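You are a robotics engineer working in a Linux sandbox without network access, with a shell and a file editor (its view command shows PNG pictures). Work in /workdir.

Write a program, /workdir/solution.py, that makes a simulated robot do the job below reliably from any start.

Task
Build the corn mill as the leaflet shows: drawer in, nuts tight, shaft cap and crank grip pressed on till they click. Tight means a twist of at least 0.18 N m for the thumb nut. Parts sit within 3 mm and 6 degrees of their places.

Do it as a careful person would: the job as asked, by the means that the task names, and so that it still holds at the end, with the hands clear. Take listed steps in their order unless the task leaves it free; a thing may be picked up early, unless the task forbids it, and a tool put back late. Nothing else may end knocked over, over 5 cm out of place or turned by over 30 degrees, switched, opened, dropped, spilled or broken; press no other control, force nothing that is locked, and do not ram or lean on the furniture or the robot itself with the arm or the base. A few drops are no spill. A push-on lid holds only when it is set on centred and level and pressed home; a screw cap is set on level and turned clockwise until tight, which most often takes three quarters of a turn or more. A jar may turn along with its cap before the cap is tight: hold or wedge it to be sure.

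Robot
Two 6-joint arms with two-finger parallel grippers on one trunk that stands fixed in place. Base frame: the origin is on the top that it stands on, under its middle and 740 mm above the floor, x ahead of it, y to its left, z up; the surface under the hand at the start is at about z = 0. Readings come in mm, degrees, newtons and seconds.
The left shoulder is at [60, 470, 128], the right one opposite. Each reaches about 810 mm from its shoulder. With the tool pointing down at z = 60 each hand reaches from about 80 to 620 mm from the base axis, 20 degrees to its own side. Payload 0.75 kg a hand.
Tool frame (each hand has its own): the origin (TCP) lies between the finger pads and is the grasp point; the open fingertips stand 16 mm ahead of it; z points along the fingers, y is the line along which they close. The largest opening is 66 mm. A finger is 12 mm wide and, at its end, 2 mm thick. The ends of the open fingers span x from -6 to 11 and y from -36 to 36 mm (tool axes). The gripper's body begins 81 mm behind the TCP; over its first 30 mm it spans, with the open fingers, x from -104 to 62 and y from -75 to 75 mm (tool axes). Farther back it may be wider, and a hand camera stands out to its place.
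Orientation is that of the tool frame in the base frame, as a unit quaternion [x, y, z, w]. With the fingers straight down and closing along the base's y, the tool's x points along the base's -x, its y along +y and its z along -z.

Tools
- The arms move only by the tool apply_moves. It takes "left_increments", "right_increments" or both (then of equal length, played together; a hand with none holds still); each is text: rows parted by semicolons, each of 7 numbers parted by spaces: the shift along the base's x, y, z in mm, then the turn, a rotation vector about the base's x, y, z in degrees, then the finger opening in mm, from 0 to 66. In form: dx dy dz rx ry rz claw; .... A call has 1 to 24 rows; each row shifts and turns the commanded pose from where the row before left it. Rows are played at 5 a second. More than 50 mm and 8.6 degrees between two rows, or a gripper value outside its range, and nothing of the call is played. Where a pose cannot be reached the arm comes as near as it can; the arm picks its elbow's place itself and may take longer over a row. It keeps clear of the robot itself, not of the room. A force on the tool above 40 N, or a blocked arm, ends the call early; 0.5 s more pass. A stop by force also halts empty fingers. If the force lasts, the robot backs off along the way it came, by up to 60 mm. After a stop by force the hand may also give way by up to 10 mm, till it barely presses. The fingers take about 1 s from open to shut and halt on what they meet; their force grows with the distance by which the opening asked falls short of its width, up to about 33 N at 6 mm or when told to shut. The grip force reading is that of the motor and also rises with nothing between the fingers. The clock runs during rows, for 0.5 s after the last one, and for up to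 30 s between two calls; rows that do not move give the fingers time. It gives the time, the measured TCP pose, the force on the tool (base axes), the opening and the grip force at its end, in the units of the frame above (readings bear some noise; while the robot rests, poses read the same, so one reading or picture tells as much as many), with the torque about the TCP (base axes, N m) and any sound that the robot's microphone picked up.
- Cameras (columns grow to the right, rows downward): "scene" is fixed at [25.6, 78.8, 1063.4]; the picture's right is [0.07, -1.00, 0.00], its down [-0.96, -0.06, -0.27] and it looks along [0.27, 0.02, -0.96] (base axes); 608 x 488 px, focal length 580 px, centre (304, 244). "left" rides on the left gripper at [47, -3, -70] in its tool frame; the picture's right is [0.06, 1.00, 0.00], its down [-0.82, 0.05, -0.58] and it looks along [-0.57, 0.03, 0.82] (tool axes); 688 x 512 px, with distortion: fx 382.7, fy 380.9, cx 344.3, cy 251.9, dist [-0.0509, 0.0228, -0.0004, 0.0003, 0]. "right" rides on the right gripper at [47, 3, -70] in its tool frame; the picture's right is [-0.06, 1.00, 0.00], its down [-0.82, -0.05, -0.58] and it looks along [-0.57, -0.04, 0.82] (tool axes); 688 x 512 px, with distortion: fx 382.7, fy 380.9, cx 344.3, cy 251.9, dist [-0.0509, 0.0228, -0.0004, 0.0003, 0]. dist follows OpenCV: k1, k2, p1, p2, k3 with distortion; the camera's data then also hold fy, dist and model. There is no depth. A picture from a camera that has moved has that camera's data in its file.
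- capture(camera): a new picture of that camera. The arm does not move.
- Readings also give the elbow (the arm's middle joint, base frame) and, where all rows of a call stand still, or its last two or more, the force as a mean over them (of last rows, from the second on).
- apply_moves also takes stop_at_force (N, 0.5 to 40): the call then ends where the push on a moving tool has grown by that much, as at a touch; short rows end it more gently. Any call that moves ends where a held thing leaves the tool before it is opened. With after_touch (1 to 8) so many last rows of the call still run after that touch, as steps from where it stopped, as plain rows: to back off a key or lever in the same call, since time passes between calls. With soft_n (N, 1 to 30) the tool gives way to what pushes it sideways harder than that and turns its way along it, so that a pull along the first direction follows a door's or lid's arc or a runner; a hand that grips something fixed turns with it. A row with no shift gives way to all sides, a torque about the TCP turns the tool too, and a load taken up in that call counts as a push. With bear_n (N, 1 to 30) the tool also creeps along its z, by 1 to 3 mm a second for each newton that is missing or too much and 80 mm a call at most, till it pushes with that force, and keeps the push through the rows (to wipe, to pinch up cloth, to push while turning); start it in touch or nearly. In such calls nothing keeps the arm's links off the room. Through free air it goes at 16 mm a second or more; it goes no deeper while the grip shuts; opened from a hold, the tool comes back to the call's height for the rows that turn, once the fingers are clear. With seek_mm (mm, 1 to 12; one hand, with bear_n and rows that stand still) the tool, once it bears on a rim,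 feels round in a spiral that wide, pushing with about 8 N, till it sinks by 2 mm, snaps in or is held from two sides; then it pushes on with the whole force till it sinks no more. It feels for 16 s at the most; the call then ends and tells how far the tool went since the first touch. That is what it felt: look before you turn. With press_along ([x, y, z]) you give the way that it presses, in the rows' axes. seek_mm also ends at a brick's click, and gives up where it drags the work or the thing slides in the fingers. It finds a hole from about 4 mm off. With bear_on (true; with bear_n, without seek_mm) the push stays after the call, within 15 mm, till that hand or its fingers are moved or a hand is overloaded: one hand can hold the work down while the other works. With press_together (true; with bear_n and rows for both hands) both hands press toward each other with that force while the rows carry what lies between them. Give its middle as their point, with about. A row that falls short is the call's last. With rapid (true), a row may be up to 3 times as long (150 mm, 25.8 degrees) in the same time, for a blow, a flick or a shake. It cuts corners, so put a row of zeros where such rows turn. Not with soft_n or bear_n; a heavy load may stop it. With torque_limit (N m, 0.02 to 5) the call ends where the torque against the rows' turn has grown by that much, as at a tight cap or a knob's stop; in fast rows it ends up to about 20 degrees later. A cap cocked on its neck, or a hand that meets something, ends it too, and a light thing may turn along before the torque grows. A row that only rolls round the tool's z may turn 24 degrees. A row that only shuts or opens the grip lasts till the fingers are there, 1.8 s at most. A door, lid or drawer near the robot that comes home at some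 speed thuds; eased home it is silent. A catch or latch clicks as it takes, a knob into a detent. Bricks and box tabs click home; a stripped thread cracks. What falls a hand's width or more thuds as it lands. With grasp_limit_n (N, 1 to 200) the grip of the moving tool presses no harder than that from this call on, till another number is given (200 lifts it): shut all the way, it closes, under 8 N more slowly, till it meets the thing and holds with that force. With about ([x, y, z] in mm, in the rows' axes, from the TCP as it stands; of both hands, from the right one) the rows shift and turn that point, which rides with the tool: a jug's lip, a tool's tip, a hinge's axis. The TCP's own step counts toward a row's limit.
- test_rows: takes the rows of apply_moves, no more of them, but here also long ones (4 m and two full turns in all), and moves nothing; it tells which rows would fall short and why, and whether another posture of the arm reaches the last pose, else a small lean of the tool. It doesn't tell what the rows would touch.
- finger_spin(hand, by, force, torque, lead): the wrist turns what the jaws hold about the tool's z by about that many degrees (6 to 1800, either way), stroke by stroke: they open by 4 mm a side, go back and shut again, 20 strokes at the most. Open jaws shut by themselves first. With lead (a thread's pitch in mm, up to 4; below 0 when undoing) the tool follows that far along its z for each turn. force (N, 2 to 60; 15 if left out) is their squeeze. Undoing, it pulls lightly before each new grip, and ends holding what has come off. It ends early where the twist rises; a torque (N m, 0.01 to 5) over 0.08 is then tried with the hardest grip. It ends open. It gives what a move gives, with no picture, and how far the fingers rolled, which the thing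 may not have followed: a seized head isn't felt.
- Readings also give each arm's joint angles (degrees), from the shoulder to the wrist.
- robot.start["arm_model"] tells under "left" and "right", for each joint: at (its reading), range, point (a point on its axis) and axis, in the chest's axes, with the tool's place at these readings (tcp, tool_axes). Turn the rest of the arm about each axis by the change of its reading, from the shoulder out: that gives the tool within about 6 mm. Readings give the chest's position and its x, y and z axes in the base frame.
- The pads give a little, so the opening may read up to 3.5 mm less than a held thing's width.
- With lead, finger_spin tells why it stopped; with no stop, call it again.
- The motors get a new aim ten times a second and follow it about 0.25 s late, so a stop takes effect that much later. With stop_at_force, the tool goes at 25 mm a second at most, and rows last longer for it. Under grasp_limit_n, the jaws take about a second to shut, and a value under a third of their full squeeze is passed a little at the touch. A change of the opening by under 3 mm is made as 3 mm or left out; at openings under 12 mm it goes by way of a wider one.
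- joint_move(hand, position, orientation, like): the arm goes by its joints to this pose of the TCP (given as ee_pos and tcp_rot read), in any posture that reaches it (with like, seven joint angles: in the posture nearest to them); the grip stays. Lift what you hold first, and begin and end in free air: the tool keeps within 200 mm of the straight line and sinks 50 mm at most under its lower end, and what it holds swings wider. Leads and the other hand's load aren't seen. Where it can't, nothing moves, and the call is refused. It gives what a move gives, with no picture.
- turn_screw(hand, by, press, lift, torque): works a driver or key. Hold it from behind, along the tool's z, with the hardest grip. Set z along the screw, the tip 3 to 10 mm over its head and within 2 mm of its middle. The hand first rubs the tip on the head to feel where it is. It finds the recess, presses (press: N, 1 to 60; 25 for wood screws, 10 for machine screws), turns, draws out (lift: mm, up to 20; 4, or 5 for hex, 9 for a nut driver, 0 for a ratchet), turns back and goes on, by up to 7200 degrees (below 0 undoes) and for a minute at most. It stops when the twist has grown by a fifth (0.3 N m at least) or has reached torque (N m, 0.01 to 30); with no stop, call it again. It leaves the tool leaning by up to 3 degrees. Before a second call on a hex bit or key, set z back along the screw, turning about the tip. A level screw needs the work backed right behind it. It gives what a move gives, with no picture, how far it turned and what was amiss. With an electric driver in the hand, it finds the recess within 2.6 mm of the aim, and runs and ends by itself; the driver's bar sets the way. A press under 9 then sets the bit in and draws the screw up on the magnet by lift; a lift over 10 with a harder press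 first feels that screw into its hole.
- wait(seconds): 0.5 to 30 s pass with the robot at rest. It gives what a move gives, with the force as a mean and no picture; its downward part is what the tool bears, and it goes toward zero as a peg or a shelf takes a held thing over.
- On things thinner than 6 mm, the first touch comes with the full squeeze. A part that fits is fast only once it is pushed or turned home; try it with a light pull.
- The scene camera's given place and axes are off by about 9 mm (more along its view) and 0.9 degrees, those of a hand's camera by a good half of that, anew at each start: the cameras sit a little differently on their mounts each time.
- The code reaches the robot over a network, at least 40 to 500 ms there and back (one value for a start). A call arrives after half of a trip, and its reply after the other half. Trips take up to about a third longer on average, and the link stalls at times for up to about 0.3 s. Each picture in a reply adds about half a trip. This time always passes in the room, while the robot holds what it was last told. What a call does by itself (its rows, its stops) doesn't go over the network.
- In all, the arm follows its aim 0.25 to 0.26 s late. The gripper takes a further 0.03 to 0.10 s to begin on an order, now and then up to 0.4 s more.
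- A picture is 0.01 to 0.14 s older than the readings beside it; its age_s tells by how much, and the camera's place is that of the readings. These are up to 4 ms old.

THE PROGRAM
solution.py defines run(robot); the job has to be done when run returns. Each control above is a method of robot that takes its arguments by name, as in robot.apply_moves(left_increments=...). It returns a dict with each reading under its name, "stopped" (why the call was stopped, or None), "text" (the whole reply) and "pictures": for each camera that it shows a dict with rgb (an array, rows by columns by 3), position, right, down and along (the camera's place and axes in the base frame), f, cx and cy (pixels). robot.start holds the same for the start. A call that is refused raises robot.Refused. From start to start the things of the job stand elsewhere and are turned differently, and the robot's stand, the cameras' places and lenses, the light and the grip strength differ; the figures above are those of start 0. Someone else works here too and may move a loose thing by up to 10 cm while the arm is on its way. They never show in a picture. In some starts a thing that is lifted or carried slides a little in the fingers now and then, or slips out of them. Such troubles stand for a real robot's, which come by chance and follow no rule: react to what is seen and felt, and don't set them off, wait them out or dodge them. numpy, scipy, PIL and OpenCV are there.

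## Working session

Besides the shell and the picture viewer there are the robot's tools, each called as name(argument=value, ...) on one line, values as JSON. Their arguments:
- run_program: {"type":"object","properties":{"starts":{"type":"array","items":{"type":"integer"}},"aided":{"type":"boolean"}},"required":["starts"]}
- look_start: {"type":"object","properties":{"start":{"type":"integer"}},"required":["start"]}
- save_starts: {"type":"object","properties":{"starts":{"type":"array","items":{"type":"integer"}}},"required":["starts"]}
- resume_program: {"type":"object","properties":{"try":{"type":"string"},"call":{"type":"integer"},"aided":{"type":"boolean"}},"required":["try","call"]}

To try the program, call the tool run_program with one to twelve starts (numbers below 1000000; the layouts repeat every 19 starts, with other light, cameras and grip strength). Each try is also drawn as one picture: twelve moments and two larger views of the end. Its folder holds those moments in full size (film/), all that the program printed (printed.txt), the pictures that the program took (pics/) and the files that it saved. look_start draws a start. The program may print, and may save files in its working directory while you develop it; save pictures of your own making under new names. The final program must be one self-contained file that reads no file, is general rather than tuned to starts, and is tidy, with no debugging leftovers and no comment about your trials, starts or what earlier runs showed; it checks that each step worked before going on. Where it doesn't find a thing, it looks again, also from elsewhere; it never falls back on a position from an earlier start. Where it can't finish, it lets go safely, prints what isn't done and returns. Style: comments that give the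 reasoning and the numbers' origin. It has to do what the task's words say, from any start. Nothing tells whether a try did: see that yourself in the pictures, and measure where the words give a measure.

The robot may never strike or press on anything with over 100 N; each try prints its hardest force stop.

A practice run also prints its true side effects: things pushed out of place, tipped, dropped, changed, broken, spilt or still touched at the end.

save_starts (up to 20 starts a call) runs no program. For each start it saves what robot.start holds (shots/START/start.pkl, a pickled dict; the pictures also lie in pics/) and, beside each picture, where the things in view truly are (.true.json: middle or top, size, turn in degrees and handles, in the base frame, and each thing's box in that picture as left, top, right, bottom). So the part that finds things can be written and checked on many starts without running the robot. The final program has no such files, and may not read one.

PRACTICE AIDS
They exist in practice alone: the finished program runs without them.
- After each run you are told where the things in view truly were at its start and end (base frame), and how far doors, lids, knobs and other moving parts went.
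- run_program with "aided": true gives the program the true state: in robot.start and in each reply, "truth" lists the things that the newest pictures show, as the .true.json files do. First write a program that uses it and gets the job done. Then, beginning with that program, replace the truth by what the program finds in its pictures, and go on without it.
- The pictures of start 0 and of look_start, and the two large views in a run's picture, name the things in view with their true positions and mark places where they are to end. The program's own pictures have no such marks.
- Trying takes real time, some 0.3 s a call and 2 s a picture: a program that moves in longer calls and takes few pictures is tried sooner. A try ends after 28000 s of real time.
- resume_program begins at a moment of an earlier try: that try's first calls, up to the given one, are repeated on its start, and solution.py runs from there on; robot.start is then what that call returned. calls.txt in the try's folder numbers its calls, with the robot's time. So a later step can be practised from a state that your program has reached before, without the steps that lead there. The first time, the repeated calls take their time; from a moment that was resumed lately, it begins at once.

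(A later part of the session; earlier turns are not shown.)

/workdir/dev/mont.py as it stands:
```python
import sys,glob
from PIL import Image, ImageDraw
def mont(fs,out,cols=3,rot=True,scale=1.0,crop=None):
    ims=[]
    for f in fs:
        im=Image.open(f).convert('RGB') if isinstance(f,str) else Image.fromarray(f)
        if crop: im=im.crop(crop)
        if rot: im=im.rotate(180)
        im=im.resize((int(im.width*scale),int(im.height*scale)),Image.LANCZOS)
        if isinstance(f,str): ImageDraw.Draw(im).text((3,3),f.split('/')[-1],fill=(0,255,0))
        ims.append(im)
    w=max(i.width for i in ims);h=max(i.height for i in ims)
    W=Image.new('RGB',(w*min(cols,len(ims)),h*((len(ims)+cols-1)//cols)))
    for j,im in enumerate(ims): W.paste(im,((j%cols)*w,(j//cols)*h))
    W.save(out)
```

```bash
cd /workdir && cat src/70_bench.py src/72_look.py
```

```text
# ------------------------------------------------------------------------------- getting about

def drawn_back(tool, rise):
    """A pose `rise` higher, to which the fingers slide along their pads."""
    along = UP - tool[:3, 1] * tool[2, 1]
    return shifted(tool, along * rise / along[2])


def raised(arm, tool, height):
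    """That pose at no less than this height, drawn in or out as far as the arm's reach demands."""
    if height <= tool[2, 3]:
        return tool
    inward = unit((arm.shoulder - tool[:3, 3]) * (1, 1, 0))
    for back in (0, 10, 20, 30, 45, 60, -20, -40, -70):
        up = shifted(tool, (height - tool[2, 3]) * UP + back * inward)
        if arm.joints_for(up) is not None:
            return up
    raise Trouble(f"the {arm.hand} hand cannot rise to {height:.0f} mm")


class Bench:
    """The two arms and all that stands between them."""

    def __init__(self, robot):
        self.robot = robot
        self.arms = self.left, self.right = Arm(robot, "left"), Arm(robot, "right")
        self.mill = Thing(MILL)
        self.trays = [Thing(TRAY), Thing(TRAY)]    # right, left
        self.parts, self.pegs = [Thing(kind) for kind in KIT], []

    def blocks(self, *without):
        """All that is in the way, but for some things and what the hands hold."""
        rows = [MAST] + [[(*arm.shoulder[:2], 0, 0, 0, 105, 40), (*arm.shoulder[:2], 0, 0, 0, 70, 170)] for arm in self.arms]
        tray = self.trays[1].place
        if tray is not None:
            # The leaflet stands just behind the drawer's tray and leans back.
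            back = heading(wrap(yaw_of(tray), 180))
            rows.append([(*(tray[:3, 3] + (212 + 0.25 * z) * back)[:2], bearing(back), 50, 230, 0, z + 60) for z in range(0, 300, 60)])
        without += (self.left.held, self.right.held)
        return np.vstack(rows + [t.blocks() for t in [self.mill] + self.trays + self.pegs + self.parts if t not in without])

    def floor(self, points):
        """The height of what things stand on there."""
        trays = np.vstack([np.zeros((0, 7))] + [t.blocks() for t in self.trays if t.place is not None])
        return TRAY_FLOOR * (table_room(points, trays) < -3)

    @staticmethod
    def clear(arm, tool, width, blocks, load=None):
        """How much room a hand at this pose would have; far below 0 if it is out of reach."""
        q = arm.joints_for(tool, 597.0)
        if q is None:
            return -999.0
        points = carry(tool, hand_skin(round(width)) if load is None else np.vstack([hand_skin(round(width)), load]))
        near = blocks[np.hypot(*(blocks[:, :2] - tool[:2, 3]).T) < 190 + blocks[:, 3:6].sum(axis=1)]
        return min(room(points, near), arm_room(arm, q, blocks))

    def route(self, arm, goal, width):
        """Poses that lead up, over and down to the goal, as low and straight as leaves a finger's
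        width of room. Where there is not that much, the roomiest way is taken."""
        start, blocks = arm.tool, self.blocks()
        load = None if arm.held is None else carry(arm.hold, skin(arm.held.kind))

        def room_along(stops, least):
            space = 12.0
            for ends in zip(stops, stops[1:]):
                a, b = (arm.q if T is start else arm.joints_for(T, 601.0) for T in ends)
                if a is None or b is None:
                    return -999.0
                count = 3 + int(max(np.linalg.norm(gap(*ends)[:3]) / 20, abs(a[5] - b[5]) / 14))
                for T in arm.between(a + arm.errors[:6], b + arm.errors[:6], np.linspace(0, 1, count)[1:-1]):
                    lowest = min(carry(T, p)[:, 2].min() for p in (hand_skin(round(width)), load) if p is not None)
                    space = min(space, lowest, self.clear(arm, T, width, blocks, load))
                    if space <= least:
                        return space
            return space

        best = (1.0, None)
        for swerve in (0, -110, 110, 220):
            for height in np.arange(min(start[2, 3], goal[2, 3]), 400, 16):
                try:
                    stops = [raised(arm, T, height) for T in (start, goal)]
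                except Trouble:
                    continue
                if swerve:
                    ends = [arm.q if T is start else arm.joints_for(T, 601.0) for T in stops]
                    if any(q is None for q in ends):
                        continue
                    middle = arm.between(*(q + arm.errors[:6] for q in ends), [0.5])[0]
                    stops.insert(1, shifted(middle, swerve * unit((middle[:3, 3] - arm.shoulder) * (1, 1, 0))))
                space = room_along(stops, best[0])
                if space > best[0]:
                    best = (space, stops)
                if space >= 12:
                    return stops
        return best[1]

    def rise(self, arm):
        """Go straight up till the hand, and what it holds, is clear of everything."""
        blocks = self.blocks()
        load = None if arm.held is None else carry(arm.hold, skin(arm.held.kind))
        stops = [T for T in (shifted(arm.tool, z * UP) for z in range(0, 170, 6)) if arm.joints_for(T, 597.0) is not None]
        free = next((T for T in stops if self.clear(arm, T, arm.width, blocks, load) > 3), None)
        if free is not None and free[2, 3] > arm.tool[2, 3] + 1:
            arm.go(shifted(free, 4 * UP), 20, learn=False)

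    def travel(self, arm, goal, claw=None):
        self.rise(arm)
        stops = None if arm.joints_for(goal, 601.0) is None else self.route(arm, goal, max(arm.width, claw or 0))
        if stops is None:
            raise Trouble(f"the {arm.hand} hand has no free way to {np.round(goal[:3, 3])}")
        pace = 45 if arm.held is None else 32
        if np.abs(gap(stops[0], arm.tool)).max() > 4:
            arm.go(stops[0], pace)
        for stop in stops[1:]:
            if np.abs(gap(stop, goal)).max() > 4:
                arm.go(stop, pace, claw=claw)
        arm.go(goal, pace, claw=claw)

    def clear_for(self, arm):
        """Take the other hand out of this one's way, to its own side."""
        other = self.right if arm is self.left else self.left
        side = np.sign(other.shoulder[1])
        if other.tool[1, 3] * side < 310 or other.tool[2, 3] < 190:
            self.travel(other, pointing((250, 350 * side, 270), -30 * side))


# ---------------------------------------------------------------------------------------- looking

def doubt_at(place, pivot, along, about):
    """The covariance of a pose that may be off along and about the axes of `pivot`."""
    M = lever(place[:3, 3] - pivot[:3, 3]) @ np.kron(np.eye(2), pivot[:3, :3])
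    return M @ np.diag(np.r_[along, about] ** 2.0) @ M.T


def levelled(place, z=None):
    return upright(*place[:2, 3], place[2, 3] if z is None else z, yaw_of(place))


def moved_on_top(guess, found, kind):
    """The guess, shifted and turned on its level top as the found pose is."""
    spin = 0 if kind.round and abs(guess[2, 2]) > 0.9 else gap(found, guess)[5]
    return pose(turn(spin * UP) @ guess[:3, :3], (*found[:2, 3], guess[2, 3]))


def colour_share(view, kind, place):
    pixels = view.pixels_of(kind.shape, place)
    return view.read(view.coloured(LOOKS[kind][0]), pixels).mean() if len(pixels) else 0.0


class Lookout(Bench):
    """Measures things that are about where they are expected."""

    def __init__(self, robot):
        super().__init__(robot)
        self.survey, self.mark = Survey(self.arms), None

    def view_of(self, arm, point, side=0.0, drop=200.0):
        """A pose, `drop` above a point, from which the hand's camera shows it just below the
        fingertips, or farther up between them where the arm cannot get that near."""
        out, blocks = bearing(point - arm.shoulder) + side, self.blocks()
        for back in (0, 20, 40, 70, 100, 140, -40, -80):
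            for lean in (0, 12, 24):
                tool = pointing(point + drop * UP - (0.43 * drop + back + 3.5 * lean) * heading(out), out, lean)
                if arm.joints_for(tool) is not None and self.clear(arm, tool, 66, blocks) > 15:
                    return tool
        return None

    def look_at(self, arm, point, side=0.0, drop=200.0):
        """A picture of a point, or None if the hand cannot get to see it from that side."""
        tool = self.view_of(arm, point, side, drop)
        if tool is None:
            return None
        self.clear_for(arm)
        self.rise(arm)
        if self.route(arm, tool, 66) is None:
            return None
        self.travel(arm, tool, 66 if arm.held is None else None)
        return snap(arm)

    def screens(self, view, *without):
        """The shapes that may hide something in this picture."""
        held = view.arm.held
        things = [t for t in [self.mill] + self.parts if (t.fitted or t is self.mill) and t.place is not None and t not in without]
        shapes = [t.seen_as() for t in things if np.linalg.norm((t.at - view.eye)[:2]) < 400]
        return shapes + ([] if held is None or held in without else [held.kind.shape.at(view.tool @ view.arm.hold)])

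    def put_mill(self, place):
        for part in self.parts:
            if part.seat is not None:
                part.place = place @ part.seat
        self.mill.place = place

    def lose_mill(self):
        self.mill.rest = self.mill.place
        self.mill.lose(max([ROD_TOP] + [part.blocks()[:, 6].max() for part in self.parts if part.fitted]))

    def mill_shapes(self):
        """The body, and its deck alone, each with the parts on it as things that merely hide."""
        fitted = [part.kind.shape.at(part.seat, 0.0) for part in self.parts if part.fitted]
        return Shape([BODY] + fitted), Shape([DECK_SHAPE] + fitted)

    def sight_mill(self, view, loose=False):
        """Measure the mill's body in a picture, which also teaches the arm its reading errors.
        Tell whether it was there, or None if the picture could not show enough of it."""
        guess, (body, deck) = self.mill.place if self.mark is None else self.mark.place, self.mill_shapes()
        behind = self.screens(view, self.mill, *(part for part in self.parts if part.fitted))
        if len(view.outline(body, guess, behind, 4.0)[0]) < 45:
            return None
        doubt = 4 * self.survey.unsure(view.arm, guess[:3, 3]) + np.diag([1.5, 1.5, 0.5, 0.2, 0.2, 1.0]) ** 2
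        found = Fit(guess) if loose else fit([view], body, guess, doubt, behind, (8, 5, 3, 2))
        if found.share < 0.6:
            found = lock_on(view, body, deck, guess, doubt + np.diag([30, 30, 0, 0, 0, 10]) ** 2, 45, behind)
        note("mill", found.share, found.count, gap(found.place, guess), view=view, items=[(body, found.place, behind)])
        if found.share < 0.55 or found.count < 25:
            return False
        off = gap(found.place, guess)
        if self.mark is None or off @ np.linalg.solve(doubt, off) > 12:
            self.mark = Mark(levelled(found.place, 0.0))    # it stands somewhere new
        self.survey.add(view, self.mark, found)
        # The picture moves with the arm's corrected pose. The mill is then taken just as this
        # picture shows it, which leaves the arm's play out of the moves that follow.
        self.put_mill(view.arm.tool @ inverse(view.tool) @ found.place)
        view.tool, view.place = view.arm.tool, view.arm.tool @ view.arm.mount
        return True

    def checked(self, view):
        """That picture, after the mill has been measured anew in it, if it shows."""
        if self.sight_mill(view) is False:
            self.lose_mill()
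            raise Trouble("the mill is not where it was")
        return view

    def mill_picture(self, arm):
        return self.checked(snap(arm))

    def study_mill(self, arm, sides, loose=False):
        """Measure the mill from several sides; tell in how many pictures it was found."""
        seen = 0
        for side in sides:
            view = self.look_at(arm, self.mill.at + 60 * UP, side, 215)
            seen += view is not None and bool(self.sight_mill(view, loose and not seen))
        return seen

    def sight(self, view, thing, reach=14.0):
        """Measure a loose thing that is about where it was seen last."""
        guess, shape = thing.place, thing.kind.shape
        beside = [t for t in self.parts if t.place is not None and not t.fitted and t not in (thing, view.arm.held)]
        behind = self.screens(view, thing) + [t.seen_as() for t in beside if np.linalg.norm(t.at - thing.at) < 110]
        start = slide(view, shape, guess, reach, behind, (0,) if thing.kind.round and thing.upright else (-6, 0, 6))[0]
        doubt = self.survey.unsure(view.arm, guess[:3, 3]) + np.diag([reach, reach, 0.5, 0.3, 0.3, 6.0]) ** 2
        found = fit([view], shape, guess, doubt, behind, (6, 4, 3, 2), start, size_doubt=0.01)
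        colour = colour_share(view, thing.kind, found.place)
        note("sight " + thing.kind.name, found.share, found.count, gap(found.place, guess), colour, view=view, items=[(shape, found.place, behind)])
        # White on cream, or wood on wood, shows few edges; the right colour then makes up for some.
        if found.share < 0.42 - 0.12 * (colour > 0.6) or found.count < 12:
            return False
        thing.place = moved_on_top(guess, found.place, thing.kind)
        thing.place[2, 3] = found.place[2, 3]
        return True

    def sight_held(self, view):
        """Measure how the held thing lies between the fingers; tell whether it was seen there."""
        arm = view.arm
        shape, guess = arm.held.kind.shape, view.tool @ arm.hold
        pads, behind = view.tool @ pose(at=(3, 0, 10)), self.screens(view, arm.held)
        doubt = doubt_at(guess, pads, (1.5, 0.7, 1.0), (1.0, 1.5, 1.0))
        found = fit([view], shape, guess, doubt, behind, (8, 5, 3, 2, 2), size_doubt=0.01)
        doubt = doubt_at(guess, pads, (5.0, 1.5, 6.0), (3.0, 12.0, 3.0))
        for tip, swung in [(0, 0), (4, 0), (-4, 0)] + [(0, way * angle) for angle in (6, 13, 21, 30) for way in (-1, 1)]:
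            if found.share > 0.6:
                break
            # It may have slid or swung in the grip.
            start = nudged(guess, np.r_[0, 0, 0, pads[:3, :2] @ (tip, swung)], pads[:3, 3])
            other = fit([view], shape, guess, doubt, behind, (8, 5, 3, 2, 2), slide(view, shape, start, 12, behind)[0], size_doubt=0.01)
            # Swung out of sight, a few edges would make a large share; so more of them must be met.
            if other.share > found.share + 0.12 and other.count > found.count:
                found = other
        note("held " + arm.held.kind.name, found.share, found.count, arm.width, gap(inverse(view.tool) @ found.place, arm.hold), view=view, items=[(shape, found.place, behind)])
        if found.share > 0.35:
            arm.hold = inverse(view.tool) @ found.place
        return found.share > 0.35

    def check_held(self, view):
        if not self.sight_held(view):
            raise Trouble(f"the {view.arm.held.kind.name} is not seen between the fingers")

    def sight_fitted(self, view, thing):
        """The best fit of a part on its pin, at its seat or stuck above it."""
        guess, behind, shape = thing.place, self.screens(view, thing), thing.kind.shape
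        doubt = np.diag([1.0, 1.0, 6.0, 2.0, 2.0, 3.0]) ** 2
        tries = [fit([view], shape, guess, doubt, behind, (5, 3, 2), shifted(guess, z * UP), size_doubt=0.01) for z in (0, 4, 8, 13, 19, 26)]
        found = max(tries, key=lambda f: f.share - 0.008 * abs(f.place[2, 3] - guess[2, 3]))
        note("fitted " + thing.kind.name, found.share, found.count, gap(found.place, guess), view=view, items=[(shape, found.place, behind)])
        return found

    def best_of(self, view, thing, places):
        """Which of some places a picture agrees with best for a thing, and how well."""
        behind, scores = self.screens(view, thing), []
        for place in places:
            points, runs, weights = view.outline(thing.kind.shape, place, behind, 3.0)
            scores.append(view.agreement(carry(place, points), runs @ place[:3, :3].T, weights, 0.8) * (len(points) > 20))
        return int(np.argmax(scores)), max(scores)
```

```bash
cd /workdir && cat src/79_stand.py src/40_parts.py; cat dev/devsol.py dev/slips.py dev/ed.py; cat dev/build.py
```

```text
# ------------------------------------------------------------------------------- placing the body

def beyond(excess):
    return (excess > 0) * (2500 + 150 * excess)


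class Stand(Hands):
    """Brings the body to where the left hand can work on it from straight above."""

    slides = 0    # how often it has been slid for the present purpose

    def plan_stand(self, with_lane, gain):
        """The points over which to slide the body to the best stand. That is 300 to 370 mm from
        the left shoulder, near a place for handing over and, at first, has a free lane in front
        of its opening. The drawer passes over the trays' rims, so those may lie in the lane."""
        arm, now = self.left, self.mill.place
        fitted = [part for part in self.parts if part.fitted]
        blocks = self.blocks(self.mill, *fitted)
        xs, ys = (now[k, 3] + 8 * np.arange(np.ceil((a - now[k, 3]) / 8), (b - now[k, 3]) / 8)
                  for k, a, b in ((0, 100, 560), (1, -140, 400)))
        stands = grid(xs, ys)
        outline = np.vstack([skin(MILL)[::2]] + [carry(part.seat, skin(DRAWER))[::2] for part in fitted if part.kind is DRAWER])
        outline = cv2.convexHull(outline[:, :2].astype(np.float32))[:, 0]
        foot = np.vstack([np.linspace(a, b, 1 + int(np.linalg.norm(b - a) / 14), False) for a, b in zip(outline, np.roll(outline, 1, 0))])
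        space = np.min([table_room(stands + now[:3, :2] @ p, blocks) for p in foot], axis=0)

        reach = np.linalg.norm((stands - arm.shoulder)[:, :2], axis=1)
        moved = np.linalg.norm((stands - now[:3, 3])[:, :2], axis=1)
        cost = 3 * np.maximum(0, reach - 370) + 3 * np.maximum(0, 300 - reach) + 0.3 * moved + gain * (moved > 1)
        cost += self.spots(stands, blocks)[1].min(axis=1) + 2 * np.maximum(0, 30 - space)
        # What is beyond a limit costs much, yet is still better than giving up.
        cost += beyond(12 - space) * (moved > 1) + beyond(reach - (520 if with_lane else 420))
        if with_lane:
            drawer = next(part for part in self.parts if part.kind is DRAWER)
            beside = self.blocks(self.mill, drawer, *self.trays)
            lane = np.min([table_room(stands + now[:3, :3] @ p, beside) for p in grid(range(-52, 53, 26), range(-225, -64, 20))], axis=0)
            hand = np.linalg.norm((stands + now[:3, :3] @ (0, -195, 0) - arm.shoulder)[:, :2], axis=1)
            cost += 4 * np.maximum(0, 30 - lane) + 2 * np.maximum(0, hand - 500) + beyond(10 - lane) + beyond(np.abs(hand - 387) - 168)

        least, chart = min(space[moved.argmin()] - 2, 12), space.reshape(len(xs), len(ys)).astype(np.float32)
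        regions = cv2.connectedComponents((chart >= least).astype(np.uint8), connectivity=4)[1].ravel()
        cost += 99999 * (regions != regions[moved.argmin()])

        def free(a, b):
            cells = (np.linspace(a, b, 30)[..., :2] - (xs[0], ys[0])) / 8
            return cv2.remap(chart, cells[..., ::-1].reshape(30, -1, 2).astype(np.float32), None, cv2.INTER_LINEAR,
                             borderMode=cv2.BORDER_REPLICATE).min(axis=0) >= least

        corners = stands[free(now[:3, 3], stands) & (space > 12)]
        for k in np.argsort(cost)[:300]:
            if cost[k] > 9000:
                break
            if free(now[:3, 3], stands[k]).all():
                return [stands[k]] if moved[k] > 1 else []
            through = corners[free(corners, stands[k])] if len(corners) else corners
            if len(through):
                detour = np.linalg.norm(through - now[:3, 3], axis=1) + np.linalg.norm(through - stands[k], axis=1)
                return [through[(detour - 3 * np.minimum(table_room(through, blocks), 120)).argmin()], stands[k]]
        raise Trouble("there is no free place for the mill")

    def grasp_to_slide(self, way):
        """The tool pose, in the body's frame, and the post that it takes: the pin, or a rod where
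        the pin is out of reach. The hand stands upright and closes along the pull: so the pads
        cannot slip off, and they keep the body from tipping."""
        arm, mill, options = self.left, self.mill, []
        others = self.blocks(mill)
        for x in (0, ROD, -ROD):
            rods = mill.blocks()[[k for k, at in ((4, ROD), (5, -ROD)) if at != x]]
            for yaw, lean in itertools.product((*range(-120, -59, 10), *range(60, 121, 10)), (0, 8, 16)):
                tool = pinch(carry(mill.place, (x, 0, 90 + lean / 3)), bearing(way) + yaw, lean)
                if self.clear(arm, tool, 26, np.vstack([rods, others])) > 2.5:
                    cost = abs(x) + abs(abs(yaw) - 90) + 3 * lean + abs(arm.joints_for(tool, 601.0)[5]) / 10
                    options.append((cost, inverse(mill.place) @ tool, x))
        if not options:
            raise Trouble("the mill's body is out of reach")
        return min(options, key=lambda option: option[0])[1:]

    def slide_mill(self, to):
        """The body weighs some 2.5 kg, too much to lift, so it is drawn over the table."""
        arm, mill = self.left, self.mill
        grasp, post = self.grasp_to_slide(to - mill.at)
        self.clear_for(arm)
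        self.travel(arm, raised(arm, mill.place @ grasp, 215), 26)
        self.mill_picture(arm)
        tool, way = mill.place @ grasp, (to - mill.at) * (1, 1, 0)
        way *= min(1.0, (90 if post else 140) / np.linalg.norm(way))    # it turns as it goes, most when drawn by a rod
        for rise in (60, 35, 12):
            arm.go(raised(arm, tool, tool[2, 3] + rise), 20)
        arm.settle(tool, within=1.5, tries=3)
        if not 4 < arm.grip(0) < 13:
            arm.grip(26)
            raise Trouble("the fingers did not close on the mill's pin")
        lead, along, stopped = np.array([0, 0, 8.0]), unit(way), True
        for _ in range(30):
            gone = arm.tool[:3, 3] - tool[:3, 3]
            left = (way - gone) @ along
            if left < 6 or gone[2] > 9 or arm.width < 3:
                break
            # The hand draws up by some 10 N, which eases the friction, and its order runs ahead.
            if stopped:
                arm.move(shifted(tool, gone * (1, 1, 0) + lead[2] * UP), 8, learn=False)
            aim = tool[:3, 3] + along * (gone @ along + min(left, 20))
            stopped = arm.move(pose(tool[:3, :3], aim + lead), 6, learn=False)
            miss = (aim - arm.tool[:3, 3]) * (1, 1, 0)
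            lead = lead + np.clip(0.6 * miss, -8, 8) * (not stopped)
            lead[2] = np.clip(lead[2] + 0.4 * (arm.force[2] + 11), 0, 18)
            note("pull", bool(stopped), left, gone[2], lead, arm.force, arm.width)
        moved = (arm.tool[:3, 3] - tool[:3, 3]) * (1, 1, 0)
        arm.go(shifted(tool, moved), 10, learn=False)
        arm.relax()
        arm.grip(30)
        self.put_mill(shifted(mill.place, moved))
        self.mark = None
        arm.go(shifted(arm.tool, 50 * UP), 20)
        arm.go(raised(arm, arm.tool, 225), 30)
        view = self.look_at(arm, mill.at + 60 * UP, 0, 215)
        if view is not None:
            turned = [nudged(mill.place, np.r_[np.zeros(5), yaw], carry(mill.place, (post, 0, 0))) for yaw in range(-85, 86, 5)]
            self.put_mill(levelled(max((slide(view, BODY, T, 12, blur=2) for T in turned), key=lambda t: t[1])[0], 0.0))
            note("turned", yaw_of(mill.place) - yaw_of(turned[17]))
        if view is None or not self.sight_mill(view, True):
            self.lose_mill()
            raise Trouble("the mill is not seen after sliding it")

    def place_mill(self, with_lane):
        if self.mill.place is None:
            self.find_mill()
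        # The longer it takes, the more a stand has to gain over the present one.
        while self.slides < 14:
            stops = self.plan_stand(with_lane, 60 * 1.7 ** max(0, self.slides - 1))
            note("stand", self.mill.at[:2], *(p[:2] for p in stops))
            if not stops:
                return
            self.slides += 1
            self.slide_mill(stops[0])


# ------------------------------------------------------------------------------------ the mill's parts

ROD, ROD_TOP, PIN_TOP, DECK, THROW = 58.1, 184.0, 104.0, 75.5, 80.0
DECK_SHAPE = Shape([box(-73, 73, -67, 67, 66, DECK, crease=0.3),
                    Lathe([(30, DECK), (30, 83.5, 0.5), (25.3, 83.5, 0.5), (25.3, DECK, -1)], weight=0.5)])
BODY = Shape([
    DECK_SHAPE,
    box(-78, 78, -65, 73, 2, 13.5, bevel=3, foot=0.3, weight=0.6),
    box(-69.7, -53.3, -65, 65, 12.5, 67, crease=0.5, weight=0.6),
    box(53.3, 69.7, -65, 65, 12.5, 67, crease=0.5, weight=0.6),
    box(-54, 54, 53, 65, 12.5, 67, weight=0),
    Lathe([(3.8, 73, -1), (3.8, PIN_TOP - 2), (2.3, PIN_TOP), (0, PIN_TOP)], weight=0.5),
    Line([(-69.7, 65, 13.5), (69.7, 65, 13.5)], (0, 1, 0), 0.5),
    *(Line([(s * 53.3, -65, 13.5), (s * 69.7, -65, 13.5)], (0, -1, 0), 0.5) for s in (-1, 1)),
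    *(Line([(s * 69.7, -65, 13.5), (s * 69.7, 65, 13.5)], (s, 0, 0), 0.5) for s in (-1, 1)),
    *(Lathe([(3.8, DECK), (3.8, ROD_TOP - 2), (2.6, ROD_TOP), (0, ROD_TOP)], pose(at=(s * ROD, 0, 0))) for s in (-1, 1))])


def tube(radius, bore, height):
    return Lathe([(bore, 0, -1), (radius, 0), (radius, height, 0.5), (bore, height, 0.7), (bore, 0, -1)])


def pointing(at, yaw, lean=0.0, toward=None):
    """A tool pose with the fingers down and the camera looking along the bearing yaw. The
    fingertips are then swung out by lean, toward that bearing unless another is given."""
    out = heading(yaw if toward is None else toward)
    return pose(turn(lean * np.cross(out, UP)) @ turn([0, 0, yaw]) @ np.diag([-1.0, 1.0, -1.0]), at)


def pinch(at, yaw, lean=0.0, toward=None):
    """The tool pose that has the middle of the fingertips' ends at a point."""
    return pointing(at, yaw, lean, toward) @ pose(at=(-3.5, 0, -16))


def round_holds(tips, step=15, leans=(0, 12, 24)):
    """Ways to take a turned part, with the fingertips `tips` above its foot. A leaning hand
    turns about a point 6 mm up the pads, so that they stay on the part."""
    return [pinch((0, 0, tips + 6), yaw, lean) @ pose(at=(0, 0, 6)) for lean in leans for yaw in range(0, 360, step)]


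class Kind:
    """What is known of a part: its shape (origin at its foot, as it stands in the mill), the room
    that it takes (blocks: x, y, half length, half width, corner radius, top), the width at
    which it is held, the tool poses that hold it, and the turn after which it is the same again."""

    def __init__(self, name, shape, blocks, width=0.0, holds=(), period=360.0):
        self.name, self.shape, self.width, self.holds, self.period = name, shape, width, holds, period
        self.blocks = np.array(blocks, float).reshape(-1, 6)
        self.height, self.round = self.blocks[:, 5].max(), period < 20


def turned(name, solid, width, holds, period=15.0):
    return Kind(name, Shape([solid]), [(0, 0, 0, 0, *solid.rz.max(axis=0))], width, holds, period)


MILL = Kind("mill body", BODY, [(0, 4, 75, 66, 3, 13.5), (0, 0, 72, 66, 1, DECK), (0, 0, 0, 0, 30, 83.5),
                                (0, 0, 0, 0, 3.8, PIN_TOP), (ROD, 0, 0, 0, 3.8, ROD_TOP), (-ROD, 0, 0, 0, 3.8, ROD_TOP)])
DRAWER = Kind("drawer", Shape([
    Shape([box(-51, 51, -47.3, 70.5, 0, 48.6, bevel=1.2, crease=0.2, foot=0.6)], hides=False),
    *(box(*wall, 0.5, 48.5, weight=0) for wall in ((-50, 50, -47, -44), (-50, 50, 66.5, 69.5), (-50, -47, -47, 69), (47, 50, -47, 69))),
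    box(-50, 50, -47, 69, 0.5, 3.6, weight=0),
    *(Line([(-47, -44, z), (47, -44, z), (47, 66.5, z), (-47, 66.5, z), (-47, -44, z)], weight=0.5) for z in (3.7, 49)),
    Lathe([(4.3, 0), (4.3, 9, -1), (10.9, 10.5), (10.9, 19.7, 0.3), (8.2, 22.7), (0, 22.7)], pose(turn([90, 0, 0]), (0, -47, 26.4)))]),
    [(0, 11, 50, 58, 1, 49), (0, -59, 0, 0, 11, 36)], 4.0,
    [pinch((side * 23, -46, 25), 90 + side * 90) for side in (-1, 1)])
SPRING = turned("spring", Lathe([(5.1, 0, -1), (6.8, 0), (7.8, 1), (7.8, 13), (6.8, 14), (5.1, 13, 0.7), (5.1, 0, -1)]),
                15.6, round_holds(5))
SHAFT = Kind("burr shaft", Shape([Lathe([(0, 0), (15.1, 0), (8.6, 26.3, 0.5), (4.9, 26.3, -1), (4.9, 100.3), (4.3, 100.3, -1),
                                         (4.3, 113.7), (2.9, 113.7, -1), (2.9, 124.5), (1.9, 126), (0, 126)])]),
             [(0, 0, 0, 0, 15, 27), (0, 0, 0, 0, 4.8, 126)], 7.2, round_holds(102.5), 15.0)
RING = turned("ring burr", Lathe([(16, 0, -1), (23.8, 0), (23.8, 40, 0.5), (18, 40, 0.4), (16, 38, 0.7), (16, 0, -1)]),
              47.6, round_holds(31))
HOPPER = Kind("hopper", Shape([Lathe([(24.5, 0, 0.5), (27.9, 0), (27.9, 32, -1), (43.6, 59), (43.6, 64, 0.3), (40.5, 64, 0.5),
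                                      (40.5, 60, -1), (24.5, 32.3, 0.5), (24.5, 0, -1)])]),
              [(0, 0, 0, 0, 43.6, 64)], 4.5,
              [pinch(heading(side) * 34.2 + 44.3 * UP, side + way, 22.7, side + 180) for side in range(0, 360, 15) for way in (-90, 90)], 15.0)
PILLAR = turned("pillar", tube(7.9, 5.2, 78), 15.8, round_holds(61))
BRIDGE = Kind("bridge", Shape([box(-72, 72, -12, 12, 0, 12, crease=0.3, foot=0.6), Line(circle(0, 0, 12, 5.7)),
                               Line(circle(ROD, 0, 12, 4.9)), Line(circle(-ROD, 0, 12, 4.9))]),
              [(0, 0, 71, 11, 1, 12)], 24.0, [pinch((0, 0, 2.5), yaw) for yaw in (0, 180)], 180.0)
NUT = turned("thumb nut", Lathe([(4.2, 0, 0.7), (7.7, 0, 0.7), (7.7, 4.4, -1), (12.4, 4.4, 0.5), (12.4, 16, 0.5), (4.2, 16, 0.7), (4.2, 0, -1)]),
             25.0, [hold @ pose(at=(3.5, 0, 0)) for hold in round_holds(4)])
COLLAR = turned("collar", tube(16.7, 5.4, 22), 33.4, round_holds(8))
CRANK = Kind("crank", Shape([
    Lathe([(0, 0), (10.9, 0), (10.9, 16, 0.4), (0, 16)]), Line(circle(0, 0, 16, 4.7, 6)),
    Prism([(5, 6.9), (5, -6.9)] + [(81 + 6.9 * np.sin(a), -6.9 * np.cos(a)) for a in np.radians(range(0, 181, 30))],
          0, 8, bevel=0.8, foot=0.6),
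    Lathe([(3.9, 8), (3.9, 23), (3.2, 24), (0, 24)], pose(at=(THROW, 0, 0)))]),
    [(0, 0, 0, 0, 10.9, 16), (43, 0, 38, 0, 6.9, 8), (THROW, 0, 0, 0, 3.9, 24)], 21.8,
    [pointing((0, 0, 19.5), yaw) for yaw in (0, 180)])
GRIP = turned("crank grip", Lathe([(0, 0), (10.9, 0), (10.9, 18, -1), (15, 22), (15, 32, 0.3), (9, 37), (0, 37)]),
              30.0, round_holds(19))
CAP = turned("shaft cap", Lathe([(0, 0), (9, 0), (9, 13.2), (5, 17), (0, 17)]), 17.8, round_holds(4.5))


TRAY = Kind("tray", None, [(0, 0, 132, 92, 18, 12)], period=180.0)
TRAY_FLOOR = 4.0
PEG = Kind("peg", None, [(0, 0, 0, 0, 4, 15)])    # on the tray, one under each pillar
KIT = (DRAWER, SPRING, SHAFT, RING, HOPPER, PILLAR, PILLAR, BRIDGE, NUT, NUT, COLLAR, CRANK, GRIP, CAP)
import sys; sys.path.insert(0,'/workdir/dev')
from devlib import *
def tell_step(job,rb,thing):
    T=rb.capture(camera='scene').get('truth',[]); B=truth_of(T,'mill body')
    if B and isinstance(thing,Thing):
        for t in T:
            if t['name']==NAMES.get(thing.kind.name,thing.kind.name): note('TRUE',t['name'],carry(inverse(B[0]),t['centre']),t['foot_top_z'],'yaw',wrap(t['yaw']-yaw_of(B[0])),'tilt',t['tilt'])
def run_dev(robot,first=0,last=99,state=None,hook=None):
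    if state: state=glob.glob('/workdir/runs/'+state.replace('/','*/'))[0]
    rb=Log(robot,int(state.split('_')[-1][:-4]) if state else 0); k=-1
    try:
        job=restore(state,rb) if state else Job(rb)
        if hook: hook(job,rb)
        for k,(name,*step) in enumerate(job.steps()):
            if first<=k<=last:
                note('## STEP',k,name); job.attempt(*step); tell_step(job,rb,step[-1] if k==16 else step[1] if len(step)>1 else None); keep(job,f'{k} {name}')
        print('done')
    except Exception:
        s=traceback.format_exc(); note('EXC',s.splitlines()[-1]); open('exc.txt','w').write(s); print('step',k,s.splitlines()[-1][:150])
    rb.save()
def exp(robot,state,f):
    base=int(state.split('_')[-1][:-4]); rb=Log(robot,base)
    try: f(restore(glob.glob('/workdir/runs/'+state.replace('/','*/'))[0],rb),rb)
    except Exception:
        s=traceback.format_exc(); note('EXC',s.splitlines()[-1]); open('exc.txt','w').write(s); print(s[-500:])
    rb.save()
"""practice only: the real job, with fingers that open now and then during a carry"""
from devsol import *
class Slippery(Log):
    def __init__(s,robot,seed,p,base=0): Log.__init__(s,robot,base); s.rng=np.random.default_rng(seed); s.p=p; s.job=None; s.left={}; s.last={}; s.fell=None
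    def apply_moves(s,**k):
        for arm in s.job.arms if s.job else ():
            key=arm.hand+'_increments'
            if key not in k: continue
            if arm.held is None: s.left.pop(arm.hand,None); continue
            if arm.hand not in s.left:
                s.left[arm.hand]=s.rng.uniform(20,150) if s.rng.random()<s.p.get(arm.held.kind.name,s.p['']) and s.last.get(id(arm.held),0)<1 else 1e9
            rows=[r.split() for r in k[key].split(';')]; hit=False
            for r in rows:
                s.left[arm.hand]-=np.linalg.norm(np.array(r[:3],float))
                if s.left[arm.hand]<0: r[6]=f'{min(66,arm.width+9):.1f}'; hit=True
            if hit:
                s.left[arm.hand]=1e9; s.last[id(arm.held)]=s.last.get(id(arm.held),0)+1
                n=next(i for i,r in enumerate(rows) if float(r[6])>0); rows=rows[:n+3]
                Log.__getattr__(s,'apply_moves')(**{key:';'.join(' '.join(r) for r in rows)})
                Log.__getattr__(s,'wait')(seconds=1.0)
                o=Log.__getattr__(s,'apply_moves')(**{key:'0 0 0 0 0 0 0'}); arm.take(o); arm.order=arm.q-arm.droop
                T=[t for t in Log.__getattr__(s,'capture')(camera='scene').get('truth',[])+Log.__getattr__(s,'capture')(camera=arm.hand).get('truth',[]) if t['name']==NAMES.get(arm.held.kind.name,arm.held.kind.name)]
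                t=min(T,key=lambda t:np.hypot(*(np.array(t['centre'])-arm.tool[:3,3])[:2])) if T else None
                note('## DROP',arm.held.kind.name,arm.hand,arm.tool[:3,3].round(),*((np.array(t['centre']),'tilt',t['tilt']) if t else ('unseen',)))
                return o
        return Log.__getattr__(s,'apply_moves')(**k)
def run_slips(robot,seed,p,last=99):
    rb=Slippery(robot,seed,p); k=-1
    try:
        job=rb.job=Job(rb); rec=Job.recover
        def recover(self):
            rec(self)
            if any(t.place is None and t.haunt is not None for t in self.parts): keep(self,'lost')
        Job.recover=recover
        for k,(name,*step) in enumerate(job.steps()):
            if k<=last:
                note('## STEP',k,name); job.attempt(*step); tell_step(job,rb,step[-1] if k==16 else step[1] if len(step)>1 else None); keep(job,f'{k} {name}')
        job.attempt(job.park); print('done')
    except Exception:
        s=traceback.format_exc(); note('EXC',s.splitlines()[-1]); open('exc.txt','w').write(s); print('step',k,s.splitlines()[-1][:150])
    Job.recover=rec; rb.save()
def sub(f,a,b):
    f='/workdir/src/'+[n for n in __import__('os').listdir('/workdir/src') if n.startswith(str(f)) and n.endswith('.py')][0]
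    s=open(f).read(); assert s.count(a)==1,(f,s.count(a),a); open(f,'w').write(s.replace(a,b))
def between(f,a,b,new):
    f='/workdir/src/'+[n for n in __import__('os').listdir('/workdir/src') if n.startswith(str(f)) and n.endswith('.py')][0]
    s=open(f).read(); i=s.index(a); j=s.index(b,i+1) if b else len(s); open(f,'w').write(s[:i]+new+s[j:])
import glob,re,sys
s=open('/workdir/src/00_head.txt').read()+''.join(open(f).read() for f in sorted(glob.glob('/workdir/src/[1-9]*.py')))
s=re.sub(r'(?m)^ *note\(.*\n( {13}view=.*\n)?','',s)
assert 'note(' not in s
compile(s,'solution','exec'); open(sys.argv[1] if len(sys.argv)>1 else '/workdir/solution.py','w').write(s); print(len(s.splitlines()),'lines')
```

```bash
cd /workdir && for r in runs/026_* runs/028_*; do echo $r; grep -h "## STEP\|seat \|seat\b" $r/notes.txt | awk '/STEP/{s=$0} !/STEP/{print "   ", substr(s, index(s,"STEP"), 30), "|", substr($0, 1, 90)}' | grep -v crank.seat | head -20; done 2>/dev/null | head -120; cat dev/devlib.py | head -80
```

```text
runs/026_start45
runs/026_start46
runs/026_start47
runs/026_start48
runs/026_start56
    STEP 3 set the spring on | 277 seat -0.80 [2.0 -1.8 4.0]
    STEP 4 set the burr shaft on | 338 seat 0.12 [1.2 -3.1 6.8]
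    STEP 5 set the ring burr on | 414 seat 0.02 [0.5 -1.1 2.9]
    STEP 6 set the hopper on | 460 seat 0.50 [0.2 -1.6 4.0]
    STEP 7 set the first pillar on | 515 seat 0.00 [1.2 -5.5 10.7]
    STEP 8 set the second pillar o | 574 seat 0.21 [0.8 -2.9 6.9]
    STEP 9 set the bridge on | 613 seat -0.50 [2.5 -1.5 2.4]
    STEP 10 tighten the first nut | 669 seat 0.03 [4.7 -11.3 1.0]
    STEP 11 tighten the second nut | 821 seat 0.04 [0.0 -0.5 3.7]
    STEP 12 set the collar on | 971 seat -0.84 [0.9 -1.6 8.3]
    STEP 13 set the crank on | 1020 seat 0.50 [6.5 -11.4 3.8]
    STEP 14 press the shaft cap on | 1058 seat 0.42 [-1.0 1.9 1.0]
    STEP 15 press the crank grip o | 1108 seat -1.30 [0.2 0.5 2.6]
runs/026_start58
    STEP 3 set the spring on | 285 seat -0.43 [0.6 -2.1 4.8]
    STEP 4 set the burr shaft on | 331 seat 0.21 [0.8 -1.1 3.8]
    STEP 5 set the ring burr on | 397 seat 0.72 [-0.1 -0.2 2.3]
    STEP 6 set the hopper on | 445 seat -0.60 [0.9 -1.1 8.4]
    STEP 7 set the first pillar on | 499 seat 0.46 [1.5 -3.1 3.3]
    STEP 8 set the second pillar o | 557 seat -0.28 [0.2 -3.9 7.5]
    STEP 9 set the bridge on | 614 seat 0.67 [-0.5 -1.0 3.2]
    STEP 10 tighten the first nut | 667 seat -0.43 [0.4 -1.9 3.7]
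    STEP 11 tighten the second nut | 813 seat -1.66 [-0.3 -3.5 11.8]
    STEP 12 set the collar on | 962 seat -0.23 [0.1 2.1 6.1]
    STEP 13 set the crank on | 1019 seat -0.22 [1.8 -8.8 -0.8]
    STEP 14 press the shaft cap on | 1062 seat -1.70 [-0.2 -3.1 7.6]
    STEP 15 press the crank grip o | 1124 seat 0.14 [3.2 -12.9 6.4]
runs/026_start60
    STEP 3 set the spring on | 223 seat -0.72 [0.3 -1.9 5.1]
    STEP 4 set the burr shaft on | 275 seat -0.36 [1.6 -2.1 5.5]
    STEP 5 set the ring burr on | 342 seat -0.26 [0.2 -1.3 1.7]
    STEP 6 set the hopper on | 397 seat 0.30 [-1.7 -1.6 5.9]
    STEP 7 set the first pillar on | 457 seat 0.70 [3.4 -4.5 5.1]
    STEP 8 set the second pillar o | 520 seat 0.78 [0.9 -1.7 5.2]
    STEP 9 set the bridge on | 572 seat 4.30 [0.7 -1.5 16.0]
    STEP 10 tighten the first nut | 622 seat -0.59 [3.1 -2.5 4.0]
    STEP 11 tighten the second nut | 777 seat -0.01 [1.8 -1.8 4.5]
    STEP 12 set the collar on | 916 seat -0.98 [1.4 -2.6 8.1]
    STEP 13 set the crank on | 967 seat -1.40 [7.9 -11.4 3.7]
    STEP 14 press the shaft cap on | 1016 seat -0.44 [1.0 -2.4 7.5]
    STEP 15 press the crank grip o | 1079 seat 0.02 [9.5 -15.0 7.0]
runs/028_start49
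    STEP 3 set the spring on | 242 seat 11.17 [-2.9 6.1 16.7]
    STEP 4 set the burr shaft on | 345 seat 1.33 [3.2 -4.7 18.8]
    STEP 5 set the ring burr on | 435 seat 0.40 [1.7 -2.1 3.7]
    STEP 6 set the hopper on | 520 seat 0.10 [2.0 -1.6 5.9]
    STEP 7 set the first pillar on | 602 seat 1.09 [3.5 -7.5 10.5]
    STEP 8 set the second pillar o | 664 seat 0.71 [2.9 -2.3 8.6]
    STEP 9 set the bridge on | 731 seat -0.98 [-2.6 5.4 0.9]
    STEP 10 tighten the first nut | 782 seat -0.35 [1.2 -4.9 9.8]
    STEP 11 tighten the second nut | 978 seat -0.73 [-0.5 4.5 5.7]
    STEP 12 set the collar on | 1154 seat 0.03 [-0.2 -1.8 5.2]
    STEP 13 set the crank on | 1240 seat -0.03 [0.2 -2.3 6.9]
    STEP 14 press the shaft cap on | 1311 seat -0.18 [4.6 -13.8 4.6]
runs/028_start50
    STEP 3 set the spring on | 224 seat 4.32 [0.0 2.8 26.1]
    STEP 4 set the burr shaft on | 373 seat -0.13 [0.1 -0.2 3.4]
    STEP 5 set the ring burr on | 467 seat -1.02 [0.9 -1.6 1.9]
    STEP 6 set the hopper on | 537 seat 0.92 [1.3 -0.3 4.7]
    STEP 7 set the first pillar on | 595 seat 0.75 [0.5 -2.2 8.4]
    STEP 8 set the second pillar o | 679 seat 0.24 [4.7 -4.8 11.0]
    STEP 9 set the bridge on | 722 seat 10.79 [-0.5 0.5 20.3]
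    STEP 9 set the bridge on | 732 TROUBLE the bridge sticks above its seat
runs/028_start51
    STEP 3 set the spring on | 302 seat 0.63 [0.9 -1.8 5.3]
    STEP 4 set the burr shaft on | 390 seat -1.88 [0.0 -0.4 3.6]
    STEP 5 set the ring burr on | 480 seat -0.41 [1.9 -2.1 2.5]
    STEP 6 set the hopper on | 529 seat 0.71 [0.3 -1.9 4.0]
    STEP 7 set the first pillar on | 607 seat 0.32 [3.2 -5.9 5.1]
    STEP 8 set the second pillar o | 662 seat -1.14 [0.1 -1.3 4.3]
    STEP 9 set the bridge on | 725 seat 11.63 [3.1 -4.7 18.2]
    STEP 9 set the bridge on | 735 TROUBLE the bridge sticks above its seat
    STEP 9 set the bridge on | 771 seat -0.96 [3.3 -5.1 4.0]
    STEP 10 tighten the first nut | 844 seat -1.56 [1.1 -1.2 4.4]
    STEP 11 tighten the second nut | 1001 seat 0.01 [4.4 -7.5 0.9]
    STEP 12 set the collar on | 1156 seat -0.08 [-0.6 0.7 3.4]
runs/028_start52
    STEP 3 set the spring on | 225 seat 0.95 [1.5 -3.0 6.3]
    STEP 4 set the burr shaft on | 323 seat 0.96 [0.8 -2.8 17.1]
    STEP 5 set the ring burr on | 428 seat -2.39 [0.4 -1.3 2.7]
    STEP 6 set the hopper on | 521 seat 0.60 [0.0 -0.6 6.9]
    STEP 7 set the first pillar on | 597 seat 0.15 [1.1 -1.4 3.9]
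    STEP 8 set the second pillar o | 686 seat 0.43 [-0.7 -0.4 5.2]
    STEP 9 set the bridge on | 725 seat 0.92 [0.7 -0.3 1.9]
    STEP 10 tighten the first nut | 822 seat -2.17 [6.9 -11.9 4.2]
runs/028_start53
    STEP 3 set the spring on | 343 seat -0.37 [0.7 -0.3 3.7]
    STEP 4 set the burr shaft on | 430 seat 0.73 [0.4 -2.3 9.7]
    STEP 5 set the ring burr on | 562 seat 0.06 [-0.2 -0.6 2.6]
    STEP 6 set the hopper on | 657 seat -0.03 [0.0 0.0 3.8]
    STEP 7 set the first pillar on | 738 seat 0.90 [6.2 -8.8 13.2]
    STEP 8 set the second pillar o | 799 seat 0.68 [0.4 -7.4 19.1]
    STEP 9 set the bridge on | 858 seat -0.60 [0.5 -0.8 3.2]
    STEP 10 tighten the first nut | 910 seat -0.48 [1.0 -2.6 9.5]
    STEP 11 tighten the second nut | 1079 seat -2.91 [0.7 -10.0 3.4]
    STEP 12 set the collar on | 1303 seat 0.92 [0.8 -0.3 4.9]
    STEP 13 set the crank on | 1351 seat -0.34 [2.5 -8.6 4.5]
    STEP 14 press the shaft cap on | 1390 seat -2.22 [1.7 -2.5 9.2]
    STEP 15 press the crank grip o | 1482 seat -0.33 [0.1 -2.3 8.1]
runs/028_start54
import sys,glob,pickle,json,time,os,io,traceback
sys.path.insert(0,'/workdir/dev')
NOTES=[]; CTX={}
def fmt(x):
    if isinstance(x,np.ndarray): return '['+' '.join(f'{v:.1f}' for v in x.ravel())+']'
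    if isinstance(x,(float,np.floating)): return f'{x:.2f}'
    return str(x)[:110]
def note(*a,view=None,items=None):
    rb=CTX.get('robot'); n=(len(rb.L)-1+rb.base) if rb else 0
    line=f'{n} '+' '.join(fmt(x) for x in a)
    if view is not None and rb:
        os.makedirs('dbg',exist_ok=True); k=len(NOTES); NOTES.append(1)
        with open('fits.pkl','ab') as f: pickle.dump(dict(name=a[0],n=n,i=len(rb.L)-1,place=view.place,tool=getattr(view,'tool',None),hand=view.arm.hand if hasattr(view,'arm') else None,width=view.arm.width if hasattr(view,'arm') else None,found=[i[1] for i in items],args=a[1:]),f)
        cv2.imwrite(f'dbg/{n:04d}_{k:03d}_{str(a[0]).replace(" ","_")}.jpg',draw(view,[(i[0],i[1],(0,255,0),i[2]) for i in items],2,gam=.75)[:,:,::-1],[1,88])
    if rb:
        with open('notes.txt','a') as f: f.write(line+'\n')
    else: print(line)
for f in sorted(glob.glob(os.environ.get('SRC','/workdir/src')+'/[1-8]*.py')):
    exec(compile(open(f).read(),f,'exec'))
from mont import mont
np.set_printoptions(precision=2,suppress=True,linewidth=200)
class Log:
    def __init__(s,robot,base=0):
        s.r=robot; s.L=[('start',{},robot.start)]; s.start=robot.start; s.Refused=robot.Refused; s.base=base; CTX['robot']=s
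    def __getattr__(s,n):
        def f(**k):
            o=getattr(s.r,n)(**k); s.L.append((n,k,o)); return o
        return f
    def save(s):
        for n,k,o in s.L:
            for p in o.get('pictures',{}).values(): p['rgb']=cv2.imencode('.png',np.asarray(p['rgb']))[1]
        pickle.dump(s.L,open('log.pkl','wb'))
def load(run):
    L=pickle.load(open(glob.glob(f'/workdir/runs/{run}*/log.pkl')[0],'rb'))
    for n,k,o in L:
        for p in o.get('pictures',{}).values():
            if p['rgb'].ndim<3: p['rgb']=cv2.imdecode(p['rgb'],1)
    return L
KINDS={k.name:k for k in list(globals().values()) if isinstance(k,Kind)}
class P(pickle.Pickler):
    def persistent_id(s,o): return o.name if isinstance(o,Kind) else 'robot' if isinstance(o,Log) else None
def keep(job,name):
    rb=CTX['robot']; n=len(rb.L)-1+rb.base
    with open(f'state_{n}.pkl','wb') as f: P(f).dump(job)
    note('== STATE',name,n,'t',job.left.reply['time_s'])
def restore(path,robot):
    class U(pickle.Unpickler):
        def persistent_load(s,i): return robot if i=='robot' else KINDS[i]
    return U(open(path,'rb')).load()
NAMES={'mill body':'mill body','drawer':'meal drawer','spring':'burr spring','pillar':'brass pillar','bridge':'mill bridge','collar':'shaft collar','burr tray':'mill burr tray','drawer tray':'mill drawer tray'}
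FIX={'mill body':pose(at=(0,-3,0)),'crank':upright(0,39,0,-90),'bridge':upright(0,0,0,90),'burr tray':upright(0,0,0,90),'drawer tray':upright(0,0,0,90)}
def truth_of(things,name):
    return [upright(t['centre'][0],t['centre'][1],t['foot_top_z'][0],t['yaw'])@FIX.get(name,np.eye(4)) for t in things if t['name']==NAMES.get(name,name)]
def layout_truth(start):
    B=truth_of(start['truth'],'mill body')[0]
    for s in range(19):
        T=max((json.load(open(f))['things'] for f in glob.glob(f'/workdir/shots/{s}/pics/*.true.json')),key=len)
        if np.abs(gap(truth_of(T,'mill body')[0],B)).max()<3: return T
def fill_from_truth(job,start):
    T=layout_truth(start); used={}
    job.trays[0].place=truth_of(T,'burr tray')[0]
    for t in [job.mill]+job.parts:
        k=used[t.kind.name]=used.get(t.kind.name,-1)+1; t.place=truth_of(T,t.kind.name)[k]
    job.trays[1].place=levelled(job.parts[7].place@pose(at=(-50,70,0)),0)
def tell(job,robot,names=None):
    o=robot.capture(camera='scene'); T=o.get('truth',[]); B=truth_of(T,'mill body')
    for t in T:
        if B and t['name']!='mill body' and np.hypot(*(np.array(t['centre'])-B[0][:3,3])[:2])<110 and (not names or NAMES.get(names,names)==t['name']):
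            note('TRUE',t['name'],carry(inverse(B[0]),t['centre']),t['foot_top_z'],'yaw',wrap(t['yaw']-yaw_of(B[0])),'tilt',t['tilt'])
def draw(view,items,scale=2,crop=None,gam=0.7,pad=25):
    im=(255*(view.rgb/255)**gam).astype('uint8')
    im=cv2.resize(im,None,fx=scale,fy=scale,interpolation=cv2.INTER_CUBIC); allp=[]
    for it in items:
        sh,pl=it[:2]; col=it[2] if len(it)>2 else (0,255,0)
        p,r,w=view.outline(sh,pl,it[3] if len(it)>3 else (),4.0)
        px=view.project(carry(pl,p)); allp.append(px)
        for q in (px+.5)*scale-.5: cv2.circle(im,tuple(np.rint(q*16).astype(int)),12,col,-1,cv2.LINE_AA,4)
    if crop=='auto':
        a=np.vstack(allp)
        if len(a)==0: return im
```

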